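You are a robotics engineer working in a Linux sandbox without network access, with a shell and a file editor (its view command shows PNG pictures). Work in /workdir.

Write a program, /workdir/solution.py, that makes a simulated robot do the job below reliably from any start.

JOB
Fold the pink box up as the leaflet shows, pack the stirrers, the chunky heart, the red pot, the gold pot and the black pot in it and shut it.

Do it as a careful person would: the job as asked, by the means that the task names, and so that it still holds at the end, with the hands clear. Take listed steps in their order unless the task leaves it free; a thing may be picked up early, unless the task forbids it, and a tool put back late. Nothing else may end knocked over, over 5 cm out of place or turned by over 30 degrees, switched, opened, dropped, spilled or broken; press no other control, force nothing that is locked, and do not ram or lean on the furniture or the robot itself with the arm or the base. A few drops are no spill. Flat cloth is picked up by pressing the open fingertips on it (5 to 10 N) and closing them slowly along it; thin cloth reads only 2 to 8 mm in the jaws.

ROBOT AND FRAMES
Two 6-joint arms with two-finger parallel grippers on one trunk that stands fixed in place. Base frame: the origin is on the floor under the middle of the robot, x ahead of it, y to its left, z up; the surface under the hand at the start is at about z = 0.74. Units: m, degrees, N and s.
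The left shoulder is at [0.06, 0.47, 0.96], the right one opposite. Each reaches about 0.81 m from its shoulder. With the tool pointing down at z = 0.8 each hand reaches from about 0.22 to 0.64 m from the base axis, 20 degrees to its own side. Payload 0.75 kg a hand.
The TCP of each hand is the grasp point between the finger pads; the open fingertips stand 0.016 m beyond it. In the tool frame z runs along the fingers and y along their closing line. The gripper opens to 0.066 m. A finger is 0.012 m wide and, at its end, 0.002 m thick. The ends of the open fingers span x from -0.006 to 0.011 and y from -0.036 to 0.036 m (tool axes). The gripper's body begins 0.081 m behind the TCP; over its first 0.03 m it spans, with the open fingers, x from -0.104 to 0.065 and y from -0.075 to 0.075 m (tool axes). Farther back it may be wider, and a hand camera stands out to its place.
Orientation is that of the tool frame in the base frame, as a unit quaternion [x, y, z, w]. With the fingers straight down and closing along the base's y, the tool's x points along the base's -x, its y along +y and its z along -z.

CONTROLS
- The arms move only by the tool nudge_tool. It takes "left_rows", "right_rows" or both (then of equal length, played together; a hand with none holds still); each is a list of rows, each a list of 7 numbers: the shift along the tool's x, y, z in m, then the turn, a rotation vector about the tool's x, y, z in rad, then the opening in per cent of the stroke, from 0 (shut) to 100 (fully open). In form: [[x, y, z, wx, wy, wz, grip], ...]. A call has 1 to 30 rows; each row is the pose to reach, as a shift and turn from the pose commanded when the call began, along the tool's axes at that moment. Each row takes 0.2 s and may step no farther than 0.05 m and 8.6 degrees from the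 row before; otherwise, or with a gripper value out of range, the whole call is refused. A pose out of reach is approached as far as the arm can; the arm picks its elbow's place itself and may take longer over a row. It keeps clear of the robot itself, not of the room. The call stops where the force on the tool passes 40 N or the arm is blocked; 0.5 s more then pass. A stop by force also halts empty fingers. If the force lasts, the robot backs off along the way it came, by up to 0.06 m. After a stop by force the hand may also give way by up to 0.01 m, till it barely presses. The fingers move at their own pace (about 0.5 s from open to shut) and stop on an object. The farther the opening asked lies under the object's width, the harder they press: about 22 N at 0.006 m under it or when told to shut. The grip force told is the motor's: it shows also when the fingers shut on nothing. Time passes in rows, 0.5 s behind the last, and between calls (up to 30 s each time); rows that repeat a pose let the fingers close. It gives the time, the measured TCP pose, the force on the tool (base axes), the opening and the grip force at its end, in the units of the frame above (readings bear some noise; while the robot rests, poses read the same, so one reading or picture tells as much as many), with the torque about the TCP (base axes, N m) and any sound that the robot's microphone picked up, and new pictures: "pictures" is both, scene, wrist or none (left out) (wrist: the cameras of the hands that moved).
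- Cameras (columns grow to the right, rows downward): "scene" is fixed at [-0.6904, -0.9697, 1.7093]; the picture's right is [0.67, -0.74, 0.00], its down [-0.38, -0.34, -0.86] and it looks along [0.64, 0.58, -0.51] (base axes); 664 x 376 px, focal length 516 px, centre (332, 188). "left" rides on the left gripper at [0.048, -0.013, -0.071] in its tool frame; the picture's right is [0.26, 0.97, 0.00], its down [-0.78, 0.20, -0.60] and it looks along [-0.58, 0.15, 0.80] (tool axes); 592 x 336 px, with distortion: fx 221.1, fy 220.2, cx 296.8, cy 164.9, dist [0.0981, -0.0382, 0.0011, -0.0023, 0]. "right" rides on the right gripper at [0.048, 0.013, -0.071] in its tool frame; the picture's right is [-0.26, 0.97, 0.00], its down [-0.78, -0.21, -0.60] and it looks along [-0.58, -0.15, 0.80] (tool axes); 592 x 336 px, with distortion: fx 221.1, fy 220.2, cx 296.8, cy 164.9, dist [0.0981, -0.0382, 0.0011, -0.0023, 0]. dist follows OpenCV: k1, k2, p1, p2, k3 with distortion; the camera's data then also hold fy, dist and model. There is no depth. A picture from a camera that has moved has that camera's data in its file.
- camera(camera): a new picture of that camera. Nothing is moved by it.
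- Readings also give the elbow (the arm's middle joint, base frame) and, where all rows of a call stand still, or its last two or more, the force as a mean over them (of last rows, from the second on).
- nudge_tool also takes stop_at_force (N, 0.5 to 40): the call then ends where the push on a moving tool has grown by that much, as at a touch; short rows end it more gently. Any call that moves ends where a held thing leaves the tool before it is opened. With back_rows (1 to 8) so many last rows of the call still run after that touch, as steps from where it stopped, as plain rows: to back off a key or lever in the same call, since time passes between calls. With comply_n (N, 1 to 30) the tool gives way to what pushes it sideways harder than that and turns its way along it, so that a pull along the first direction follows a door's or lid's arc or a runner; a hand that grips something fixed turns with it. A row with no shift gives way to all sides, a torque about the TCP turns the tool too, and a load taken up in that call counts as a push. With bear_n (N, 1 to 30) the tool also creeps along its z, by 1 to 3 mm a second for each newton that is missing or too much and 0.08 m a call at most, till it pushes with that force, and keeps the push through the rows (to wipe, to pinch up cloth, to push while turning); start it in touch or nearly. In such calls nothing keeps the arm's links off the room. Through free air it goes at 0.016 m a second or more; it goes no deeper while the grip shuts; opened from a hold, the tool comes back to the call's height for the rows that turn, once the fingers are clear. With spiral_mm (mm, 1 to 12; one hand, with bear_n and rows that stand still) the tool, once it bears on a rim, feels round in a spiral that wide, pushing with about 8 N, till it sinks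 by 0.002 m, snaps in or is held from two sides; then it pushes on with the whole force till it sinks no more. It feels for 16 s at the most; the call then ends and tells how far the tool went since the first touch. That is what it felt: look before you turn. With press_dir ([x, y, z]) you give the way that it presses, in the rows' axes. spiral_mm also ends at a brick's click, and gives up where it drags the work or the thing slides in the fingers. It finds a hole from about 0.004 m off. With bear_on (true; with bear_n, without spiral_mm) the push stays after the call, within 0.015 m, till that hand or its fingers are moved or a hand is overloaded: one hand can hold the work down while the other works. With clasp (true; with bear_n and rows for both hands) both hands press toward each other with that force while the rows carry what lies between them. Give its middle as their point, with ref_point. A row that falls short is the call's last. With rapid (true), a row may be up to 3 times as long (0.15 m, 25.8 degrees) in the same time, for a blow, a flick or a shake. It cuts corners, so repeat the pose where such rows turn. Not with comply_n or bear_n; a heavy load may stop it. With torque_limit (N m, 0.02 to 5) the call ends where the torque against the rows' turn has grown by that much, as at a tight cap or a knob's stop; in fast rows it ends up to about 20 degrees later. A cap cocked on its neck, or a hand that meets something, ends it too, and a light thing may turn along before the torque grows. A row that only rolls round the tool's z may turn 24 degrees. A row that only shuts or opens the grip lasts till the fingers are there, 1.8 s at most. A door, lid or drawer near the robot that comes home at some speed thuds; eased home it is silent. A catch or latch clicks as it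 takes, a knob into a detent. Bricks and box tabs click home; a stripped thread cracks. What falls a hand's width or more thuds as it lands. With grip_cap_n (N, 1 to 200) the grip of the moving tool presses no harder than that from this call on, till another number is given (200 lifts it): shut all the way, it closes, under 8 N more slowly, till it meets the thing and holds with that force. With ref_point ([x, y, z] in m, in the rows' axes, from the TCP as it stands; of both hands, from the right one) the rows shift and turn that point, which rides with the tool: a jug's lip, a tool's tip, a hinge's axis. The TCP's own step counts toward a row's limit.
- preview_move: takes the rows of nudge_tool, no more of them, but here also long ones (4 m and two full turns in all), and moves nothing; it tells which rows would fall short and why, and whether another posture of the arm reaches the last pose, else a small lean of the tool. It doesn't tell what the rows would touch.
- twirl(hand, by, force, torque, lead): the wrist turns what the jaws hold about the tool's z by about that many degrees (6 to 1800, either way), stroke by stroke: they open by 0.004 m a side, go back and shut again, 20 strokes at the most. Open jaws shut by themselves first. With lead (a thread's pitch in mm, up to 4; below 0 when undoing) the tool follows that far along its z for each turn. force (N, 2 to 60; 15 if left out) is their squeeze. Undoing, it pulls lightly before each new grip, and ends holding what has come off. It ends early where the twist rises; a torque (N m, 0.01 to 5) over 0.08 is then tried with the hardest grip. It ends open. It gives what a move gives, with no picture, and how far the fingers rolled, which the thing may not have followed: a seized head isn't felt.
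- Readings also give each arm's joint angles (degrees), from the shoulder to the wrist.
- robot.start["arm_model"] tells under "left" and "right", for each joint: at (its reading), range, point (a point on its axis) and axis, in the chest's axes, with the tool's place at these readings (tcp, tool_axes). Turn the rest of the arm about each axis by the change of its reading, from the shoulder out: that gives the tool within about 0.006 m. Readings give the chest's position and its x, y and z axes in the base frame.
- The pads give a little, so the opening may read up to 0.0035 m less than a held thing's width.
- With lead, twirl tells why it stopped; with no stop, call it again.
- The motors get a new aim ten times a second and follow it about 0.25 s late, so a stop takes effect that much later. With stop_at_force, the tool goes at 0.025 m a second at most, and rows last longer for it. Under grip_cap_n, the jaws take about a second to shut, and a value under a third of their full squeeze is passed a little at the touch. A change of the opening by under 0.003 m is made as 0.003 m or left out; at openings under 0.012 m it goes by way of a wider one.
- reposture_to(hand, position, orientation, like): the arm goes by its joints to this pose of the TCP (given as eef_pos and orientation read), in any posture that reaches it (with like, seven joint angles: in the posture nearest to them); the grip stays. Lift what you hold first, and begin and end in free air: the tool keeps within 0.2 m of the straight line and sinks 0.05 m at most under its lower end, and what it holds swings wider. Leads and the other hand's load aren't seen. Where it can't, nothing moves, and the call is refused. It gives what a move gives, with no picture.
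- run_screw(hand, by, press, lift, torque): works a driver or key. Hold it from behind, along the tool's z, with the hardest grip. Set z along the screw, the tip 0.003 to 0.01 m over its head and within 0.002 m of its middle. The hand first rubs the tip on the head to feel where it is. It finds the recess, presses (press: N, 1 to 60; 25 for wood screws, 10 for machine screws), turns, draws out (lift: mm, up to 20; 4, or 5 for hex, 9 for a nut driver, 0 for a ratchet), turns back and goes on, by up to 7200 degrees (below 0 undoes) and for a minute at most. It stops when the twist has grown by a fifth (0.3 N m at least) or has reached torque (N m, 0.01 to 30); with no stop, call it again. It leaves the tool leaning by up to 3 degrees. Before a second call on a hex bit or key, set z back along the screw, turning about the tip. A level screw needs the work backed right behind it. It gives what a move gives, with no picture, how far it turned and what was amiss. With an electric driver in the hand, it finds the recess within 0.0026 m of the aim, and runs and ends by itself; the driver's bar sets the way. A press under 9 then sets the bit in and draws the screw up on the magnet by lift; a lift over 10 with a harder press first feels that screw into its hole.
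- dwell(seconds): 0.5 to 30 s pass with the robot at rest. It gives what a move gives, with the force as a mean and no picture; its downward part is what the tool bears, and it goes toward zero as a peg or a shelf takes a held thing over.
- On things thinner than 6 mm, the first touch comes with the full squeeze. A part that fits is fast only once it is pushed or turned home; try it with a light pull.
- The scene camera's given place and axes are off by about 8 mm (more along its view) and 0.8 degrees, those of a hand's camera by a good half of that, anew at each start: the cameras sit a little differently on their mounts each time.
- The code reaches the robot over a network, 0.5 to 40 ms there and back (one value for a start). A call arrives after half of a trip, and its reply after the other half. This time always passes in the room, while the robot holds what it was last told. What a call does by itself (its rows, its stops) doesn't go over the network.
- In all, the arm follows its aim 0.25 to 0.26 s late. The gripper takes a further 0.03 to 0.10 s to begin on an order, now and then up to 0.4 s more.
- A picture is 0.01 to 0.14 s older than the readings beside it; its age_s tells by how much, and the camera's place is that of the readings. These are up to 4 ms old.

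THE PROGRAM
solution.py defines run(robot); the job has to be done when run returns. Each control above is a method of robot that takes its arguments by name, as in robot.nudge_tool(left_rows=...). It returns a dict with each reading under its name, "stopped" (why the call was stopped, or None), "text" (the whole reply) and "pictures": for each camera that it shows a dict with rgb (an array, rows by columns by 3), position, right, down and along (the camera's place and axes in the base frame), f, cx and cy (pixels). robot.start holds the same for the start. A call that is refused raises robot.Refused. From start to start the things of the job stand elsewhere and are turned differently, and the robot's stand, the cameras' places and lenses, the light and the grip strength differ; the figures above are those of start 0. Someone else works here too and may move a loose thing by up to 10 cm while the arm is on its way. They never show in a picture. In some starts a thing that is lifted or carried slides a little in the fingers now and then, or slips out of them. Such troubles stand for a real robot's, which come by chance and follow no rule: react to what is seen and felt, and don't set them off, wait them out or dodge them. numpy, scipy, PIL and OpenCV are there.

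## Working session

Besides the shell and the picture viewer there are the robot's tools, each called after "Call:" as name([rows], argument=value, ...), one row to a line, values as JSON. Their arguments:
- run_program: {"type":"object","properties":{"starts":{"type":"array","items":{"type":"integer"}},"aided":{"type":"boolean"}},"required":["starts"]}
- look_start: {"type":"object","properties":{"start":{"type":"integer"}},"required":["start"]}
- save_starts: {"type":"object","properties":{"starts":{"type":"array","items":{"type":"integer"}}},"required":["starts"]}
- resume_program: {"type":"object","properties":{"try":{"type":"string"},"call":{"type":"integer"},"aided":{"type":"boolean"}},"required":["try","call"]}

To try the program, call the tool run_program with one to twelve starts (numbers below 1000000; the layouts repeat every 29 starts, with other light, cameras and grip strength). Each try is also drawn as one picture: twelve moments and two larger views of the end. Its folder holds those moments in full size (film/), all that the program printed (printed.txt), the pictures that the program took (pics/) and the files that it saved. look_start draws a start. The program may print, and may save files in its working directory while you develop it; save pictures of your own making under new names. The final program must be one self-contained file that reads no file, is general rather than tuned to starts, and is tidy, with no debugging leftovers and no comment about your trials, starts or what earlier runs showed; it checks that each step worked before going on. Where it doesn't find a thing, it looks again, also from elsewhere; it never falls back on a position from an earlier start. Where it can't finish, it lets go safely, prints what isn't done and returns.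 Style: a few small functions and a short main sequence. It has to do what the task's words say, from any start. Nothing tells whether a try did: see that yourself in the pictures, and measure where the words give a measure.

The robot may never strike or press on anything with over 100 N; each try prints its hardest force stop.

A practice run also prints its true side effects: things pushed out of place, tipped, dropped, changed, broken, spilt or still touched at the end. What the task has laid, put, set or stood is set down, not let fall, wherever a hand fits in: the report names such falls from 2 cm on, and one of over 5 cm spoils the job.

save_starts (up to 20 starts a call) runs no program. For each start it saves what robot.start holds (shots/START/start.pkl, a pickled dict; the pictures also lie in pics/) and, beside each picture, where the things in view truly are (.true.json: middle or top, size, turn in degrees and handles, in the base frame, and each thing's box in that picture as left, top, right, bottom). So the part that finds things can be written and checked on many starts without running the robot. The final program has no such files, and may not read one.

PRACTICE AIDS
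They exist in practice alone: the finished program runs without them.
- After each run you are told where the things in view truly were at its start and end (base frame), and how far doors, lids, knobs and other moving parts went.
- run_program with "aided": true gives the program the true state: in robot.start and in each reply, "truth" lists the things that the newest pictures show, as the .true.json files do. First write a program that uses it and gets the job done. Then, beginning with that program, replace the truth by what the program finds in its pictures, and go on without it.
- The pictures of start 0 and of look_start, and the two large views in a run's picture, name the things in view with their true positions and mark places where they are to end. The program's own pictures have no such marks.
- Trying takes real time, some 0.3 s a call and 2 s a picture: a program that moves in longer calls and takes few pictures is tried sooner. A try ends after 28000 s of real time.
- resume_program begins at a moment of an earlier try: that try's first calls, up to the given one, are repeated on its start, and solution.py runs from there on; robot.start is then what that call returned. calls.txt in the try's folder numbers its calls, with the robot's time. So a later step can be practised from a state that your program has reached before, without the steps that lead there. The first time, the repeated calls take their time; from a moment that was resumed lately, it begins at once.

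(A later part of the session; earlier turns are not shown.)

```bash
cd /workdir; cat src/base.py src/cam.py src/arm.py
```

```text
import time, pickle
import cv2
import numpy as np
from scipy import ndimage
from scipy.spatial.transform import Rotation as Rot

HANDS = ("left", "right")
SIGN = {"left": -1.0, "right": 1.0}
TABLE = 0.74
UPPER, FORE, HAND = np.hypot(0.0594, 0.3), 0.3, 0.2
UPPER_LEAN = np.arctan2(0.0594, 0.3)
TOOL0 = np.array([[0, 0, 1.0], [0, 1, 0], [-1, 0, 0]])
LIMITS = np.radians([[-175, 175], [-104, 70], [2, 178], [-168, 168], [-105, 126], [-168, 168]])

def rx(a):
    c, s = np.cos(a), np.sin(a)
    return np.array([[1, 0, 0], [0, c, -s], [0, s, c]])
def ry(a):
    c, s = np.cos(a), np.sin(a)
    return np.array([[c, 0, s], [0, 1, 0], [-s, 0, c]])
def rz(a):
    c, s = np.cos(a), np.sin(a)
    return np.array([[c, -s, 0], [s, c, 0], [0, 0, 1]])
def unit(v):
    v = np.asarray(v, float)
    return v / np.linalg.norm(v)
def pose(R=np.eye(3), p=(0, 0, 0)):
    T = np.eye(4)
    T[:3, :3], T[:3, 3] = R, p
    return T
def inv(T):
    return pose(T[:3, :3].T, -T[:3, :3].T @ T[:3, 3])
def apply(T, pts):
    return np.asarray(pts, float) @ T[:3, :3].T + T[:3, 3]
def rotvec(R):
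    return Rot.from_matrix(R).as_rotvec()
def rotmat(v):
    return cv2.Rodrigues(np.asarray(v, float))[0]
def shoulder(hand):
    return np.array([0.06, -0.47 * SIGN[hand], 0.96])

def fk(hand, q):
    s = SIGN[hand]
    R = rz(s * q[0])
    elbow = shoulder(hand) + R @ ry(q[1] + UPPER_LEAN)[:, 2] * UPPER
    R = R @ ry(q[1] + q[2] - np.pi / 2)
    wrist = elbow + R[:, 0] * FORE
    R = R @ rx(s * q[3]) @ ry(q[4]) @ rx(s * q[5])
    return pose(R @ TOOL0, wrist + R[:, 0] * HAND)

def ik(hand, T, near=None):
    s = SIGN[hand]
    w = T[:3, 3] - HAND * T[:3, 2] - shoulder(hand)
    d = np.linalg.norm(w)
    if d > UPPER + FORE - 1e-4:
        return None
    yaw = np.arctan2(w[1], w[0])
    line = np.arctan2(np.hypot(w[0], w[1]), w[2])
    q2 = line - np.arccos((UPPER**2 + d * d - FORE**2) / (2 * UPPER * d)) - UPPER_LEAN
    fore = line + np.arccos((FORE**2 + d * d - UPPER**2) / (2 * FORE * d))
    M = (rz(yaw) @ ry(fore - np.pi / 2)).T @ T[:3, :3] @ TOOL0.T
    q4, q5, q6 = np.arctan2(M[1, 0], -M[2, 0]), np.arccos(np.clip(M[0, 0], -1, 1)), np.arctan2(M[0, 1], M[0, 2])
    return np.array([s * yaw, q2, fore - q2, s * q4, q5, s * q6])

def joints(reply, hand):
    return np.radians(np.delete(reply[hand + "_joint angles"], 2))

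def down(yaw=0.0, pitch=0.0, roll=0.0):
    """tool down, tool -x toward azimuth yaw; pitch tilts the fingers toward that azimuth"""
    return rz(np.radians(yaw)) @ ry(-np.radians(pitch)) @ rx(np.radians(roll)) @ np.diag([-1.0, 1, -1])

def cam_pose(pic):
    R = np.column_stack([pic["right"], pic["down"], pic["along"]])
    u, _, vt = np.linalg.svd(R)
    return pose(u @ vt, pic["position"])

def project(pic, pts):
    """Pixels of points given in the camera's frame."""
    z = np.maximum(pts[..., 2], 1e-4)
    x, y = pts[..., 0] / z, pts[..., 1] / z
    if "dist" in pic:
        k1, k2, p1, p2, k3 = pic["dist"]
        r2 = np.minimum(x * x + y * y, 2.6)
        k = 1 + r2 * (k1 + r2 * (k2 + r2 * k3))
        x, y = x * k + 2 * p1 * x * y + p2 * (r2 + 2 * x * x), y * k + p1 * (r2 + 2 * y * y) + 2 * p2 * x * y
    return np.stack([pic["f"] * x + pic["cx"], pic.get("fy", pic["f"]) * y + pic["cy"]], -1)

def top_view(pic, T, xs, ys, z=0.0):
    """The picture resampled on the plane z of the frame in which the camera has the pose T."""
    X, Y = np.meshgrid(xs, ys)
    pts = apply(inv(T), np.stack([X, Y, np.full_like(X, z)], -1))
    uv = project(pic, pts).astype(np.float32)
    h, w = pic["rgb"].shape[:2]
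    ok = (pts[..., 2] > 0.02) & (uv[..., 0] > 1) & (uv[..., 0] < w - 2) & (uv[..., 1] > 1) & (uv[..., 1] < h - 2)
    return cv2.remap(pic["rgb"], uv[..., 0], uv[..., 1], cv2.INTER_LINEAR), ok

# ---------------------------------------------------------------- arms
STROKE = 0.066
TIP = np.array([0.004, 0.0, 0.016])
COMPLIANCE = np.array([0.007, 0.0038, 0.0044, 0.025, 0.027, 0.05])
FRICTION = np.radians([0.27, 0.53, 0.46, 0.15, 0.15, 0.3])

class Trouble(Exception):
    """A step that cannot be carried out."""

def twist(x):
    return pose(rotmat(x[:3]), x[3:6])

def blend(A, B, t):
    return pose(A[:3, :3] @ rotmat(t * rotvec(A[:3, :3].T @ B[:3, :3])), A[:3, 3] + t * (B[:3, 3] - A[:3, 3]))

def apart(A, B):
    return np.linalg.norm(A[:3, 3] - B[:3, 3]), np.linalg.norm(rotvec(A[:3, :3].T @ B[:3, :3]))

def subdivide(ways, step, turn):
    """Marks (leg, fraction) that cut lists of poses into steps of at most the given length and turn."""
    marks = []
    for i, legs in enumerate(zip(*[zip(way, way[1:]) for way in ways])):
        n = int(max(max(d / step, a / turn) for d, a in (apart(*leg) for leg in legs))) + 1
        marks += [(i, (k + 1) / n) for k in range(n)]
    return marks

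def read_pose(reply, hand):
    return pose(Rot.from_quat(reply[hand + "_orientation"]).as_matrix(), reply[hand + "_eef_pos"])

def leverage(hand, q):
    """How far the weight of the arm acts from the shoulder, the elbow and the wrist."""
    fore = np.sin(q[1] + q[2])
    wrist = fore * np.cos(q[4]) + np.cos(q[1] + q[2]) * np.sin(q[4]) * np.cos(q[3])
    return np.array([0, 0.5 * np.sin(q[1] + UPPER_LEAN) + 0.5 * fore - 0.8, fore - 0.9, 0, wrist, 0])

def droop(q):
    """How far the soft joints hang below their command."""
    fore, back = np.sin(q[1] + q[2]), np.cos(q[1] + q[2])
    hand = fore * np.cos(q[4]) + back * np.sin(q[4]) * np.cos(q[3])
    return np.radians([0, 0.78 * np.sin(q[1] + UPPER_LEAN) + 0.62 * fore + 0.18 * hand, 0.69 * fore,
                       -0.7 * fore * np.sin(q[4]) * np.sin(q[3]), 0.33 * (fore * np.cos(q[3]) * np.cos(q[4]) + back * np.sin(q[4])), 0])

def give(hand, q, force):
    """How far the command has to lead the joints for the fingertips to push with a force."""
    if not force.any():
        return 0.0
    tip = apply(fk(hand, q), TIP)
    return COMPLIANCE * [(apply(fk(hand, q + 1e-6 * e), TIP) - tip) @ force * 1e6 for e in np.eye(6)]

def true_joints(hand, q, error):
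    return q + error[:6] + np.array([0, error[6], error[7], 0, error[8], 0]) * leverage(hand, q)

class Arm:
    """One arm: its calibration, its last command and its last reading."""

    def __init__(self, hand, start):
        self.hand = hand
        self.error = np.zeros(15)
        self.mount = inv(read_pose(start, hand)) @ cam_pose(start["pictures"][hand])
        self.grip, self.bias, self.push = STROKE, np.zeros(6), np.zeros(3)
        self.note(start)
        self.restart()

    def note(self, reply):
        self.read, self.q = read_pose(reply, self.hand), joints(reply, self.hand)
        self.gap, self.squeeze = reply[self.hand + "_finger_gap"], reply[self.hand + "_gripper_force"]
        self.force = np.array(reply[self.hand + "_contact_force"])

    def restart(self):
        """The command has been set to the measured pose."""
        self.cmd, self.aim, self.aim_q, self.lead = self.read, self.tool(), self.q, np.zeros(6)
        self.unsure = True

    def correction(self, q, error=None):
        return fk(self.hand, true_joints(self.hand, q, self.error if error is None else error)) @ inv(fk(self.hand, q))

    def tool(self):
        return self.correction(self.q) @ self.read

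    def motors(self, T):
        q = ik(self.hand, T)
        if q is not None:
            q = q - (true_joints(self.hand, q - self.error[:6], self.error) - q + self.error[:6])
        return q

    def reaches(self, T, margin=0.04):
        q = self.motors(T)
        return q is not None and bool(np.all(q > LIMITS[:, 0] + margin) and np.all(q < LIMITS[:, 1] - margin)) and q[2] > 0.3 and q[4] > 0.12

    def commands(self, path, push=None):
        """Commanded poses for a path of true poses, leading each joint by its friction and load."""
        out, before = [], self.push
        self.push = before if push is None else np.array(push, float)
        for i, T in enumerate(path):
            q = self.motors(T)
            if not self.reaches(T, 0.0):
                raise Trouble(f"the {self.hand} arm does not reach {T[:3, 3].round(3)}")
            self.lead = np.clip(self.lead + (q - self.aim_q) / np.radians(0.15), -1, 1)
            self.aim, self.aim_q = T, q
            force = before + (self.push - before) * (i + 1) / len(path)
            out.append(fk(self.hand, q + self.lead * FRICTION - droop(q) - self.bias + give(self.hand, q, force)))
        return out

class Rig:
    """The robot with both arms."""

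    def __init__(self, robot):
        self.robot = robot
        self.reply = robot.start
        self.left, self.right = self.arms = [Arm(hand, robot.start) for hand in HANDS]

    def call(self, name, **args):
        self.reply = getattr(self.robot, name)(**args)
        for arm in self.arms:
            if arm.hand + "_eef_pos" in self.reply:
                arm.note(self.reply)
        return self.reply

    def send(self, plans, **options):
        """Plays equally long lists of (commanded pose, opening), one per arm; tells whether they ran to their end."""
        ways = {arm: [arm.cmd] + [T for T, _ in plan] for arm, plan in plans.items()}
        marks = subdivide(ways.values(), 0.048, 0.145)
        plans = {arm: [(blend(ways[arm][i], plan[i][0], t), plan[i][1]) for i, t in marks] for arm, plan in plans.items()}
        count = len(marks)
        for first in range(0, count, 30):
            args = {}
            for arm, plan in plans.items():
                part = plan[first:first + 30]
                steps = [(inv(arm.cmd) @ T, gap) for T, gap in part]
                args[arm.hand + "_rows"] = [[*map(float, D[:3, 3]), *map(float, rotvec(D[:3, :3])), float(np.clip(100 * gap / STROKE, 0, 100))] for D, gap in steps]
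                arm.cmd, arm.grip = part[-1]
            reply = self.call("nudge_tool", **args, **options)
            if reply["stopped"] or "out of reach" in reply["text"]:
                for arm in self.arms if reply["stopped"] else plans:
                    arm.restart()
                return False
        return True

    def move(self, paths, speed=0.03, gaps={}, pushes={}, **options):
        """Leads the arms through their lists of true poses, at most `speed` metres a row.

        An arm's opening is one value or one for each pose; its push grows evenly to the given force."""
        legs = max(len(p) for p in paths.values())
        ways = {arm: [arm.aim] + list(p) + list(p[-1:]) * (legs - len(p)) for arm, p in paths.items()}
        marks = subdivide(ways.values(), min(speed, 0.034), min(0.115, 8 * speed))
        plans = {}
        for arm, w in ways.items():
            gap = gaps.get(arm, arm.grip)
            openings = np.interp([i + t for i, t in marks], range(legs + 1), [arm.grip, *gap] if np.ndim(gap) else [gap] * (legs + 1))
            plans[arm] = list(zip(arm.commands([blend(w[i], w[i + 1], t) for i, t in marks], pushes.get(arm)), openings))
        return self.send(plans, **options)

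    def go(self, arm, *poses, gap=None, push=None, **options):
        return self.move({arm: poses}, gaps={} if gap is None else {arm: gap}, pushes={arm: push}, **options)

    def swing(self, arm, T, **options):
        """Goes to a pose in free air, with the wrist rolling the way that its stop allows."""
        if not arm.reaches(T, 0.0):
            raise Trouble(f"the {arm.hand} arm does not reach {T[:3, 3].round(3)}")
        if arm.unsure:
            self.jump(arm, arm.aim)
        roll = arm.motors(T)[5] - arm.aim_q[5]
        start = arm.aim @ pose(rz(SIGN[arm.hand] * roll))
        return self.go(arm, *[blend(start, T, t) @ pose(rz(SIGN[arm.hand] * roll * (t - 1))) for t in np.linspace(0, 1, 7)[1:]], **options)

    def press(self, arm, force):
        return self.go(arm, arm.aim, arm.aim, push=force)

    def settle(self, *arms):
        """In free air: learns how far the joints rest from their aim and takes that out."""
        for arm in arms:
            miss = arm.q - arm.aim_q
            arm.bias = np.clip(arm.bias + 0.8 * miss, -0.02, 0.02)
            arm.lead = np.clip(arm.lead - miss / np.radians(0.1), -1, 1)
        self.move({arm: [arm.aim] for arm in arms})

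    def jump(self, arm, T):
        """Goes to a pose in free air by the joints, which also makes the command known exactly."""
        q = arm.motors(T)
        arm.cmd = fk(arm.hand, q - droop(q))
        self.call("reposture_to", hand=arm.hand, position=arm.cmd[:3, 3].tolist(), orientation=Rot.from_matrix(arm.cmd[:3, :3]).as_quat().tolist(), like=np.degrees(np.insert(q, 2, 0)).tolist())
        arm.aim, arm.aim_q, arm.lead, arm.unsure = T, q, np.zeros(6), False

    def look(self, source):
        """A picture with the pose of its camera as the motors tell it."""
        pic = self.call("camera", camera=getattr(source, "hand", source))["pictures"][getattr(source, "hand", source)]
        return View(pic, source if isinstance(source, Arm) else None)

class View:
    def __init__(self, pic, arm):
        self.pic, self.arm, self.told = pic, arm, cam_pose(pic)
        self.q = None if arm is None else arm.q
        self.gap = None if arm is None else arm.gap
        rgb = pic["rgb"].astype(np.float32)
        self.red, self.value = rgb[..., 0] - rgb[..., 1], rgb.max(2)

    def camera(self, error=None):
        if self.arm is None:
            return self.told @ twist(SCENE_ERROR if error is None else error)
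        error = self.arm.error if error is None else error
        return self.arm.correction(self.q, error) @ self.told @ twist(error[9:])

    def pixels(self, T, pts):
        return project(self.pic, apply(inv(T), pts))

SCENE_ERROR = np.zeros(6)
```

```bash
cd /workdir; cat src/calib.py src/hands.py
```

```text
# ---------------------------------------------------------------- the flat blank and the calibration on it
CARD = 0.0026
HALF_OUTLINE = np.array([
    (0, -193.8), (34, -193.8), (38, -196.7), (66, -196.7), (70, -193.8), (91.6, -193.8), (93.6, -144.4), (100, -143.2),
    (135.7, -143.2), (145.8, -123.2), (145.8, -86), (147.7, -83), (147.7, 83), (145.8, 86), (145.8, 122.4), (135.7, 142.3),
    (100, 142.3), (97, 144.5), (111.2, 153), (124.4, 170.3), (135.2, 191.5), (135.2, 278), (92.4, 294.8), (87.7, 300.7),
    (75.6, 344.1), (0, 344.1)]) / 1000
OUTLINE = np.vstack([HALF_OUTLINE[:-1], HALF_OUTLINE[:0:-1] * [-1, 1]])
FINGER_LINES = np.array([[(-0.8, 32.9, 16), (8.9, 32.9, 15.9)], [(-14.6, 36.5, -24), (-0.8, 32.9, 16)], [(8.9, 35.1, 16), (17.2, 51.5, -24)]]) / 1000

def along_lines(lines, spacing):
    """Points spread over line segments, with the segments' directions."""
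    pts, dirs = [], []
    for a, b in lines:
        n = int(np.linalg.norm(b - a) / spacing)
        pts += [a + (b - a) * (i + 1) / (n + 1) for i in range(n)]
        dirs += [unit(b - a)] * n
    return np.array(pts), np.array(dirs)

RIM = np.c_[OUTLINE, np.full(len(OUTLINE), CARD)]
RIM_EDGES = along_lines([(a, b) for a, b in zip(RIM, np.roll(RIM, -1, 0)) if np.linalg.norm(b - a) > 0.015], 0.005)
FINGER_EDGES = along_lines([*FINGER_LINES, *(FINGER_LINES[:, ::-1] * [1, -1, 1])], 0.002)

def cross_lines(view, T, edges, reach):
    """Pixel lines across projected edges, running from their left to their right side."""
    pts, dirs = edges
    uv = view.pixels(T, pts)
    t = view.pixels(T, pts + dirs * 1e-3) - uv
    t /= np.linalg.norm(t, axis=1, keepdims=True) + 1e-9
    normal = np.c_[-t[:, 1], t[:, 0]]
    steps = np.arange(-reach - 6, reach + 6.01, 0.5)
    xy = (uv[:, None] + steps[:, None] * normal[:, None]).astype(np.float32)
    local = apply(inv(T), pts)
    h, w = view.value.shape
    inside = (local[:, 2] > 0.03) & (np.hypot(local[:, 0], local[:, 1]) < 1.5 * local[:, 2]) & np.all((uv > 5) & (uv < [w - 6, h - 6]), 1)
    return xy, normal, steps, inside

def sample(image, xy):
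    return cv2.remap(image, xy[..., 0], xy[..., 1], cv2.INTER_LINEAR, borderMode=cv2.BORDER_REPLICATE)

def peaks(strength, allowed, xy):
    """The strongest allowed peak on each line, to a fraction of a pixel, and its strength."""
    top = allowed & (strength >= np.roll(strength, 1, 1)) & (strength > np.roll(strength, -1, 1))
    score = np.where(top, strength, 0)
    i, k = score.argmax(1).clip(1, strength.shape[1] - 2), np.arange(len(xy))
    a, b, c = strength[k, i - 1], strength[k, i], strength[k, i + 1]
    shift = np.clip(0.5 * (a - c) / np.minimum(a - 2 * b + c, -1e-6), -1, 1)
    return xy[k, i] + shift[:, None] * (xy[k, i + 1] - xy[k, i]), score[k, i]

def match_rim(view, T, reach):
    """Finds the blank's outline, pink inside and lit but not pink outside; T is the camera in the box's frame."""
    xy, normal, steps, inside = cross_lines(view, T, RIM_EDGES, reach)
    red, value = sample(view.red, xy), sample(view.value, xy)
    within, beyond = np.roll(value, 6, 1), np.roll(value, -10, 1)
    allowed = (beyond > 0.35 * within) & (np.roll(red, 6, 1) > 0.12 * within) & (np.roll(red, -10, 1) < 0.06 * beyond) & (np.abs(steps) <= reach)
    found, strength = peaks(-ndimage.gaussian_filter1d(red, 2, axis=1, order=1), allowed, xy)
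    ok = inside & (strength > 1.2)
    return RIM_EDGES[0][ok], found[ok], normal[ok]

def match_fingers(view, T, reach):
    """Finds the dark open fingers; T is the camera in the tool's frame."""
    xy, normal, steps, inside = cross_lines(view, T, FINGER_EDGES, reach)
    value = sample(view.value, xy)[:, ::-1]
    found, strength = peaks(ndimage.gaussian_filter1d(value, 2, axis=1, order=1), (np.roll(value, 7, 1) < 75) & (np.abs(steps) <= reach), xy[:, ::-1])
    ok = inside & (strength > 4)
    return FINGER_EDGES[0][ok], found[ok], normal[ok]

def misfit(view, T, match):
    pts, found, normal = match
    return ((view.pixels(T, pts) - found) * normal).sum(1)

def solve(residuals, spread, scale, start=None):
    """Robust least squares with a normal prior of the given spread around zero."""
    x = np.zeros(len(spread)) if start is None else np.array(start, float)
    for _ in range(5):
        r = residuals(x)
        J = np.column_stack([(residuals(x + 1e-3 * s * e) - r) * 1e3 for s, e in zip(spread, np.eye(len(x)))])
        z = x / spread
        for _ in range(6):
            w = 1 / (scale**2 + (r + J @ (z - x / spread))**2) / 4
            z = np.linalg.solve(J.T @ (w[:, None] * J) + np.eye(len(x)), J.T @ (w * (J @ (x / spread) - r)))
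        done, x = np.abs(z - x / spread).max() < 0.02, z * spread
        if done:
            break
    return x

def flat(x, y, yaw):
    return pose(rz(yaw), [x, y, TABLE])

def planar(T):
    return np.array([T[0, 3], T[1, 3], np.arctan2(T[1, 0], T[0, 0]) % (2 * np.pi)])

def search_blank(view, near=None):
    """The best place of the blank's shape among the pink and blue of a picture, and its score."""
    cell = 0.004
    xs, ys = np.arange(-0.1, 0.9, cell), np.arange(-0.7, 0.5, cell)
    rgb, ok = top_view(view.pic, view.camera(), xs, ys, TABLE + CARD)
    r, g, b = np.moveaxis(rgb.astype(np.float32) + 1, 2, 0)
    lit = ok & (np.maximum(r, b) > 50)
    pink = lit & (r > 1.15 * g) & (b > 0.72 * g)
    evidence = pink.astype(np.float32) - (lit & (r < 1.03 * g) & (b > 0.9 * r))
    best, half = (-np.inf, None), 100
    for yaw in np.radians(np.arange(110, 251, 3)):
        shape = np.zeros((2 * half + 1,) * 2, np.uint8)
        cv2.fillPoly(shape, [np.round(OUTLINE @ rz(yaw)[:2, :2].T / cell + half).astype(np.int32)], 1)
        kernel = 2 * shape.astype(np.float32) - cv2.dilate(shape, np.ones((17, 17), np.uint8))
        score = cv2.filter2D(evidence, -1, kernel, borderType=cv2.BORDER_CONSTANT)
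        if near is not None:
            score -= 3e4 * ((xs[None] - near[0, 3])**2 + (ys[:, None] - near[1, 3])**2) + 1e3 * apart(flat(0, 0, yaw), near)[1]**2
        i, j = np.unravel_index(score.argmax(), score.shape)
        best = max(best, (score[i, j], flat(xs[j], ys[i], yaw)), key=lambda found: found[0])
    return best[1], best[0] * cell**2 / cv2.contourArea(OUTLINE.astype(np.float32))

def fit_rim(view, box, reaches=(24, 14, 8, 5, 3)):
    """Matches the outline with the camera left free; None unless the fit is close."""
    T = inv(box) @ view.camera()
    for reach in reaches:
        match = match_rim(view, T, reach)
        if len(match[0]) < 30:
            return None
        T = T @ twist(solve(lambda x: misfit(view, T @ twist(x), match), np.array([0.04] * 3 + [0.006] * 3) * reach / 12, reach / 8))
    close = np.abs(misfit(view, T, match)) < 0.8
    return tuple(part[close] for part in match) if close.mean() > 0.8 and close.sum() > 40 else None

ARM_SPREAD = np.r_[np.radians([1, 1, 1, 3, 3, 3, 1, 0.7, 0.5, 0.4, 0.4, 0.4]), [0.004] * 3]

def fit_mount(view):
    """Finds the fingers in a hand's picture, which tells how its camera sits."""
    arm, x = view.arm, np.zeros(6)
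    for reach in (26, 16, 8, 4, 3):
        match = match_fingers(view, arm.mount @ twist(x), reach)
        x = solve(lambda x: misfit(view, arm.mount @ twist(x), match), ARM_SPREAD[9:], reach / 10, x)
    close = np.abs(misfit(view, arm.mount @ twist(x), match)) < 0.5
    return (tuple(part[close] for part in match), x) if close.sum() > 55 else None

def adjust(rig, boxes, rims, fingers):
    """Fits both arms' errors and the places of the blank to all matched pictures at once."""
    def residuals(x):
        errors = {rig.left: x[:15], rig.right: x[15:30]}
        places = [inv(B @ pose(rz(d[2]), [d[0], d[1], 0])) for B, d in zip(boxes, x[30:].reshape(-1, 3))]
        return np.concatenate([misfit(v, places[k] @ v.camera(errors[v.arm]), m) for v, k, m in rims]
                              + [2 * misfit(v, v.arm.mount @ twist(errors[v.arm][9:]), m) for v, m in fingers])
    spread = np.r_[ARM_SPREAD, ARM_SPREAD, [0.1, 0.1, 0.3] * len(boxes)]
    x = np.r_[rig.left.error, rig.right.error, np.zeros(3 * len(boxes))]
    for scale in (5, 0.7):
        x = solve(residuals, spread, scale, x)
    rig.left.error, rig.right.error = x[:15], x[15:30]
    for arm in rig.arms:
        arm.aim = fk(arm.hand, true_joints(arm.hand, arm.aim_q, arm.error))
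    boxes[:] = [B @ pose(rz(d[2]), [d[0], d[1], 0]) for B, d in zip(boxes, x[30:].reshape(-1, 3))]
    return [np.median(np.abs(misfit(v, inv(boxes[k]) @ v.camera(), m))) for v, k, m in rims]

def viewpoint(arm, target, yaw, pitch, distance, roll=0.0):
    """The pose from which the hand's camera sees a point above its fingers; drawn back till the arm reaches it."""
    R = down(yaw, pitch, roll)
    T = pose(R, target - R @ (unit([-0.36, 0, 0.93]) * distance + arm.mount[:3, 3]))
    for _ in range(30):
        if ik(arm.hand, T) is not None and ik(arm.hand, T)[2] > 0.55:
            break
        T[:2, 3] += 0.01 * unit(shoulder(arm.hand)[:2] - T[:2, 3])
    return T

LOOKS = {
    "right": [((0, 0.0), 0, -8, 0.32, 0), ((0, 0.2), -25, -12, 0.25, 0), ((0.02, 0.14), 90, 10, 0.25, 0), ((0.02, -0.02), 120, 15, 0.22, 15), ((0, -0.08), 70, 0, 0.2, -15), ((0.06, 0.1), 40, 25, 0.2, 0)],
    "left": [((0, -0.1), -75, 0, 0.3, 0), ((0, -0.1), -20, 0, 0.25, -15), ((0, -0.13), -80, 0, 0.18, 0), ((0, 0.0), -80, 30, 0.27, 0), ((0.02, -0.12), -135, 5, 0.24, 15)]}
PARK = {"left": pose(down(-45), [0.3, 0.27, 0.98]), "right": pose(down(45), [0.3, -0.3, 1.0])}

def calibrate(rig):
    start = rig.robot.start["pictures"]
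    scene = View(start["scene"], None)
    found = [search_blank(scene), search_blank(View(start["right"], rig.right))]
    boxes = [max(found, key=lambda f: f[1])[0]]
    rims, fingers = [], []
    for arm in (rig.right, rig.left):
        for i, (spot, yaw, pitch, distance, roll) in enumerate(LOOKS[arm.hand]):
            T = viewpoint(arm, apply(boxes[0], [*spot, 0]), yaw, pitch, distance, roll)
            if not arm.reaches(T):
                continue
            rig.jump(arm, T) if i == 0 else rig.go(arm, T, T, T)
            view = rig.look(arm)
            mount = fit_mount(view)
            if mount and not any(v.arm is arm for v, _ in fingers):
                fingers.append((view, mount[0]))
                arm.error[9:] = mount[1]
            match = fit_rim(view, boxes[0], (10, 6, 4, 3)) if sum(v.arm is arm for v, _, _ in rims) > 1 else None
            match = match or fit_rim(view, search_blank(view, boxes[0])[0])
            if match:
                rims.append((view, 0, match))
                e = adjust(rig, boxes, rims, fingers)
            log("look", arm.hand, i, bool(mount), match and len(match[0]), np.round(e, 2), planar(boxes[0]).round(4))
        rig.go(arm, PARK[arm.hand])
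    return boxes[0]

# ---------------------------------------------------------------- hand poses
def hand_at(frame, tip, pointing, closing, offset=0.0):
    """The tool pose that puts a fingertip, `offset` along the closing line from the middle, on a point of the frame."""
    z = unit(pointing)
    y = unit(closing - z * np.dot(closing, z))
    R = np.column_stack([np.cross(y, z), y, z])
    return frame @ pose(R, np.asarray(tip, float) - R @ (TIP + [0, offset, 0]))

def slant(toward, degrees):
    """Down, leaning so that the tip goes toward a level direction."""
    a = np.radians(degrees)
    return np.sin(a) * unit([toward[0], toward[1], 0]) + [0, 0, -np.cos(a)]

def raised(T, height):
    return pose(T[:3, :3], T[:3, 3] + [0, 0, height])

def tip_of(arm, frame, offset=0.0):
    return apply(inv(frame) @ arm.tool(), TIP + [0, offset, 0])
```

```bash
cd /workdir; cat src/fold.py src/shut.py src/pack.py
```

```text
# ---------------------------------------------------------------- folding
X, Y, Z = np.eye(3)

def hinge_frame(box, x, y, inward):
    """A frame on a crease of the flat blank whose x axis points from the flap to the panel that carries it."""
    return box @ pose(rz(np.arctan2(inward[1], inward[0])), [x, y, 0])

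def shifted(T, shift):
    return pose(T[:3, :3], T[:3, 3] + shift)

def carry(rig, box, goal, s, wall=82):
    """Slides the box by one of its side walls."""
    arm, T = rig.right, hand_at(np.eye(4), [s * (0.0965 + 0.026 * np.cos(np.radians(wall))), 0.03, 0.026], slant(-s * X, 90 - wall), X)
    rig.swing(arm, raised(box @ T, 0.07), gap=0.05)
    rig.go(arm, box @ T)
    rig.go(arm, arm.aim, gap=0.0, grip_cap_n=200)
    rig.go(arm, *[blend(box, goal, t) @ T for t in np.linspace(0.2, 1, 5)], goal @ T, speed=0.015)
    rig.go(arm, arm.aim, gap=0.03)
    rig.go(arm, raised(arm.aim, 0.07))

class Straddle:
    """The right hand astride a flap: one finger stands on the panel beside the crease, the other beyond the flap's edge."""

    def __init__(self, rig, frame, side, width):
        self.rig, self.arm, self.frame, self.side, self.width, self.floor = rig, rig.right, frame, side, width, CARD

    def at(self, inside, lean, gap, above=0.0):
        tip = [inside, 0, self.floor + above + 0.002 * np.sin(np.radians(max(lean, 0)))]
        return hand_at(self.frame, tip, slant(X, -lean), self.side * X, self.side * gap / 2)

    def show(self, tag):
        arm, g = self.arm, self.side * self.arm.gap / 2
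        tru(self.rig, f"{tag} B{(tip_of(arm,self.frame,-g)*1e3).round(1)[[0,2]]} A{(tip_of(arm,self.frame,g)*1e3).round(1)[[0,2]]} gap {arm.gap} {arm.squeeze} F {np.linalg.norm(arm.force):.0f}")

    def seat(self, rest, press, squeeze, inside=0.009):
        rig, arm, lean = self.rig, self.arm, -2.5 if rest < 4 else -1.0
        self.reach = self.width * np.cos(np.radians(rest))
        self.inside = min(inside, max(STROKE - self.reach - 0.008, (STROKE - self.reach) * 0.55))
        wide = min(STROKE, self.reach + self.inside + 0.01)
        rig.go(arm, self.at(self.inside, lean, wide, 0.06), self.at(self.inside, lean, wide, 0.012), gap=wide)
        rig.go(arm, self.at(self.inside, lean, wide), speed=0.006, push=-5 * Z)
        self.floor = tip_of(arm, self.frame, self.side * wide / 2)[2]
        rig.go(arm, self.at(self.inside, lean, wide), self.at(self.inside, lean, wide), push=-press * Z)
        gaps = np.linspace(wide, self.reach + self.inside - 0.002, 4)[1:]
        rig.go(arm, *[self.at(self.inside, lean, gap) for gap in gaps], gap=gaps, grip_cap_n=squeeze)
        

    def stroke(self, rest, top):
        """Rolls the hand about the standing finger, so that the other one lifts the flap's edge by friction."""
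        rig, arm = self.rig, self.arm
        self.seat(rest, 25, 10)
        rig.go(arm, arm.aim, gap=self.reach - 0.006)
        for lean in np.arange(12, top + 1, 8):
            grip = arm.gap - 0.008
            rig.go(arm, self.at(self.inside + 0.002, lean, arm.gap), gap=grip, speed=0.006, push=arm.push * (0.8 if np.linalg.norm(arm.force) > 31 else 1), grip_cap_n=11 - 0.13 * lean)
            if arm.squeeze < 1:
                break
        if arm.squeeze > 0.5:
            rig.call("dwell", seconds=7); self.show(f"held {lean}")
        self.leave(lean, min(STROKE, arm.gap + 0.018))

    def opening(self, angle, lean):
        """The gap at which the outer finger holds the flap at an angle, by its face or by its tip."""
        t, l = np.radians([angle, lean])
        rise = CARD / 2 + 0.002 * np.sin(l)
        face = self.width * np.cos(t - l) + CARD / 2 * np.sin(t - l) + self.inside * np.cos(l) - rise * np.sin(l)
        return max(face, (CARD / 2 + self.inside * np.sin(t) + rise * np.cos(t)) / np.sin(t - l) if angle > 90 else 0)

    def turn_over(self, rest, top):
        """Closes on a flap that is well up and rolls it over, then holds it till the crease has set."""
        rig, arm = self.rig, self.arm
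        self.seat(rest, 20, 10, 0.04)
        top = min(top, 70 + 2600 * self.inside)
        angles = np.r_[np.linspace(rest, min(90, top - 10), 4)[1:], np.linspace(min(90, top - 10), top, 7)[1:]]
        leans = np.interp(angles, [min(70, rest), 130], [-1, 40])
        gaps = np.array([self.opening(*state) for state in zip(angles, leans)])
        rig.go(arm, *[self.at(self.inside, *state) for state in zip(leans, gaps)], gap=gaps - 0.0015, speed=0.005, grip_cap_n=14); self.show(f"top {top:.0f} {self.inside:.4f} {gaps[-1]:.4f}")
        rig.call("dwell", seconds=9); self.show("held")
        self.leave(leans[-1], min(STROKE, self.opening(0.55 * top, 10) + 0.008))

    def leave(self, lean, gap):
        rig, arm = self.rig, self.arm
        rig.go(arm, *[self.at(self.inside, lean, arm.gap)] * 2, gap=arm.gap, push=-8 * Z)
        rig.go(arm, self.at(self.inside, 0.3 * lean, gap, 0.002), gap=[gap], speed=0.008, push=0 * Z)
        rig.go(arm, self.at(self.inside, 0, gap, 0.07))

def pin(rig, arm, box, spot, toward, lean, force):
    """Holds the box down with the fingertips."""
    def at(height):
        return hand_at(box, [*spot, height], slant(toward, lean), -Y)
    rig.swing(arm, at(0.09), gap=0)
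    rig.go(arm, at(0.015))
    rig.go(arm, at(CARD), speed=0.006, push=-5 * Z)
    rig.go(arm, *[at(tip_of(arm, box)[2])] * 2, push=-force * Z)

def unpin(rig, arm):
    rig.go(arm, raised(arm.aim, 0.003), push=0 * Z)
    rig.go(arm, raised(arm.aim, 0.09))

def fold_ear(rig, box, sx, sy, wall, rest, top):
    """Pinches an ear from above and swings it about its crease."""
    arm = rig.right
    hinge = box @ pose(p=[sx * 0.0965, sy * 0.0832, 0])
    def at(angle, side, wall=90.0, height=0.028):
        out = sx * 0.04 * np.cos(np.radians(wall))
        return hand_at(hinge @ pose(rz(sx * sy * np.radians(angle)), [out, 0, 0]), [0, sy * 0.034, height], -Z, side * X)
    side = min((1, -1), key=lambda side: abs(arm.motors(at((rest + top) / 2, side))[5]))
    above = at(rest, side, wall, 0.085)
    rig.swing(arm, above, gap=0.034)
    rig.go(arm, at(rest, side, wall))
    rig.go(arm, at(rest, side, 88), gap=0, grip_cap_n=200); tru(rig, f"gripped {arm.gap}")
    rig.go(arm, *[at(a, side, 88) for a in np.linspace(rest, top, 13)], speed=0.012)
    rig.call("dwell", seconds=8); tru(rig, "held")
    rig.go(arm, *[at(a, side, 88) for a in np.linspace(top, 0.6 * top, 5)[1:]])
    rig.go(arm, at(0.6 * top, side, wall), gap=0.02)
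    rig.go(arm, raised(arm.aim, 0.06))

def raise_front(rig, box):
    """The left hand slips a finger under the lifted inner wall and pushes the front wall upright."""
    arm, wide = rig.left, STROKE
    def at(y, z, lean=38):
        return hand_at(box, [0, y, z], slant(Y, lean), -Y, wide / 2)
    rig.go(arm, at(-0.215, 0.1), at(-0.215, 0.012), gap=wide)
    rig.go(arm, at(-0.212, 0.004), at(-0.18, 0.004), speed=0.006); tru(rig, f"under {tip_of(arm, box, wide / 2)}")
    for y, z in ((-0.165, 0.025), (-0.14, 0.035), (-0.115, 0.038), (-0.1, 0.04), (-0.088, 0.04), (-0.082, 0.04)):
        rig.go(arm, at(y, z), speed=0.002); tru(rig, f"up {tip_of(arm, box, wide / 2)}")
    rig.call("dwell", seconds=8); tru(rig, f"held {tip_of(arm, box, wide / 2)}")
    shot(rig, "scene")
    rig.go(arm, at(-0.12, 0.04), at(-0.19, 0.06), at(-0.2, 0.13))

def roll_inner(rig, box):
    """The left hand's leading finger lays the inner wall over and down while the other backs the front wall; a pinch clicks the tabs home."""
    arm = rig.left
    def at(u, z, lean, gap):
        return hand_at(box, [0.02, u / 1000 - 0.0865, z / 1000], slant(Y, lean), -Y, -gap / 2000)
    rig.swing(arm, at(-75, 140, 15, 60), gap=0.06)
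    rig.go(arm, at(-75, 78, 15, 60), at(-45, 84, 15, 60))
    for u, z, lean, gap in ((-14, 94, 15, 60), (5, 94, 15, 60), (22, 88, 15, 60), (37, 76, 15, 60), (46, 58, 15, 60), (46, 42, 15, 58), (43, 32, 15, 52), (36, 26, 12, 42), (24, 24, 8, 28), (12, 24, 0, 15)):
        rig.go(arm, at(u, z, lean, gap), gap=[gap / 1000], speed=0.0015); tru(rig, f"{u} {z} {(tip_of(arm, box, -arm.gap / 2)[1:] * 1e3 + [86.5, 0]).round()} {arm.gap} {arm.squeeze} {arm.force}")
    rig.go(arm, at(8, 24, 0, 9), gap=0, grip_cap_n=20); tru(rig, f"pinched {arm.gap} {arm.squeeze}")
    for push in (10, 20, 26, 30):
        rig.go(arm, *[at(8, tip_of(arm, box)[2] * 1e3, 0, 9)] * 8, push=-push * Z); tru(rig, f"push {push} {tip_of(arm, box)[2]:.4f} {arm.force}")
    rig.go(arm, *[at(8, tip_of(arm, box)[2] * 1e3, 0, 9)] * 2, push=0 * Z)
    shot(rig, "scene")
    rig.go(arm, arm.aim, gap=0.035); tru(rig, "open")
    rig.go(arm, raised(arm.aim, 0.1))

def hold_side(rig, box, wall):
    """The right hand takes the near side wall, sets it upright and presses the box down by it."""
    arm = rig.right
    def at(angle, height):
        return hand_at(box @ pose(ry(np.radians(90 - angle)), [0.0965, 0, 0]), [0, 0.025, height], slant(-Y, 20), -X)
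    rig.swing(arm, at(wall, 0.1), gap=0.04)
    rig.go(arm, at(wall, 0.022))
    rig.go(arm, at(wall, 0.022), gap=0, grip_cap_n=200)
    rig.go(arm, at(92, 0.022), at(92, 0.022), push=-15 * Z, speed=0.01); tru(rig, f"holds {arm.gap} {arm.force}")

# ---------------------------------------------------------------- the lid
def chain(angles, lengths, out=0.0):
    """The point (Y, z) reached from the back crease along panels folded by the given angles, `out` beyond the last one's outer face."""
    a = np.radians(np.cumsum(angles))
    return np.array([0.0865, CARD / 2]) + [lengths @ np.cos(a), lengths @ np.sin(a)] + out * np.array([np.sin(a[-1]), -np.cos(a[-1])])

def on_lid(back, lid, along, out=0.0):
    return chain([back, lid], np.array([0.0512, along]), out)

def on_flap(back, lid, flap, along, out=0.0):
    return chain([back, lid, flap], np.array([0.0512, 0.1628, along]), out)

def raise_back(rig, box, wing):
    arm = rig.right
    def at(back, h=0.018):
        x = 0.0924 + h * np.cos(np.radians(wing))
        return hand_at(box, [x, *on_lid(back, 0, 0.044, -h)], slant(Y, -5 + 0.58 * back), X)
    rig.swing(arm, at(0, 0.1), gap=0.036)
    pin(rig, rig.left, box, (-0.025, -0.015), unit([-0.4, 1, 0]), 27, 22); tru(rig, f"pinned {rig.left.force}")
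    rig.go(arm, at(0))
    rig.go(arm, at(0), at(0), gap=0, grip_cap_n=14); tru(rig, f"gripped {arm.gap}")
    for b0 in (0, 30, 60):
        rig.go(arm, *[at(b) for b in np.linspace(b0, b0 + 30, 5)[1:]], speed=0.006); tru(rig, f"b {b0+30} {arm.gap} {arm.force}")
    rig.call("dwell", seconds=8); tru(rig, "held")
    rig.go(arm, *[at(b) for b in np.linspace(90, 55, 5)[1:]], speed=0.01)
    rig.go(arm, arm.aim, gap=0.03)
    rig.go(arm, at(55, 0.08), raised(at(55, 0.1), 0.04))
    unpin(rig, rig.left)

def behind_lid(box, back, lid, along, lean, out=0.002):
    return hand_at(box, [0, *on_lid(back, lid, along, out)], slant(-Y, lean), -Y, STROKE / 2)

def before_box(box, point, lean=45):
    return hand_at(box, [0, *point], slant(Y, lean), X)

# ---------------------------------------------------------------- packing
# name: width in the grip, height, place in the box, lean of the hand and its direction in the box
ITEMS = {"stirrers": (0.020, 0.017, (0.052, 0.006), 16, 90), "chunky heart": (0.047, 0.018, (-0.044, 0.038), 30, 120),
         "red pot": (0.037, 0.031, (0.013, 0.046), 26, 120), "gold pot": (0.037, 0.031, (-0.047, -0.026), 18, 120),
         "black pot": (0.037, 0.031, (0.010, -0.026), 16, 120)}

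def grasp_at(frame, spot, height, azimuth, lean):
    """The hand on an upright thing that stands on a spot of the frame, with the camera on the side of the wrist."""
    way = rz(azimuth)[:, 0]
    pointing = slant(way, lean)
    return hand_at(frame, np.array([*spot, height / 2]) + pointing * (0.3 * height - 0.001), pointing, np.cross(Z, way))

def grips(name):
    """Where a thing may be gripped, in its own frame, and the directions in which the hand then leans."""
    if name == "chunky heart":
        return [((s * 0.0056, 0.0032), np.radians(turn - s * 45)) for s in (1, -1) for turn in (0, 180)]
    return [((0, 0), way) for way in np.radians(np.arange(0, 360, 180 if name == "stirrers" else 15))]

def pack(rig, box, name, centre, yaw):
    arm = rig.left
    width, height, spot, lean, facing = ITEMS[name]
    takes = [grasp_at(flat(*centre[:2], yaw), spot, height, way, lean) for spot, way in grips(name)]
    take = max((T for T in takes if arm.reaches(T)), key=lambda T: min(arm.motors(T)[4], 0.6) - 0.1 * abs(arm.motors(T)[3]) - 0.1 * abs(arm.motors(T)[5]))
    put = raised(grasp_at(box, spot, height, np.radians(facing), lean), CARD)
    rig.swing(arm, take @ pose(p=[0, 0, -0.09]), gap=min(STROKE, width + 0.026)); shot(rig, arm, name)
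    rig.go(arm, raised(take, 0.03))
    rig.go(arm, take, speed=0.01)
    rig.go(arm, take, take, gap=0, grip_cap_n=200); tru(rig, f"{name} {arm.gap} {np.degrees(arm.q).round()}")
    rig.go(arm, raised(take, 0.07), speed=0.015)
    rig.swing(arm, raised(put, 0.07), speed=0.02)
    rig.go(arm, raised(put, 0.015), speed=0.012)
    rig.go(arm, put, put, speed=0.005)
    rig.go(arm, put, gap=arm.gap + 0.011); tru(rig, f"put {np.degrees(arm.q).round()} {arm.force}")
    rig.go(arm, raised(put, 0.1), speed=0.015); shot(rig, arm, name)
    log(name, (apply(inv(box), TRUTH[name]["centre"]) * 1e3).round(), TRUTH[name]["tilt"])
```

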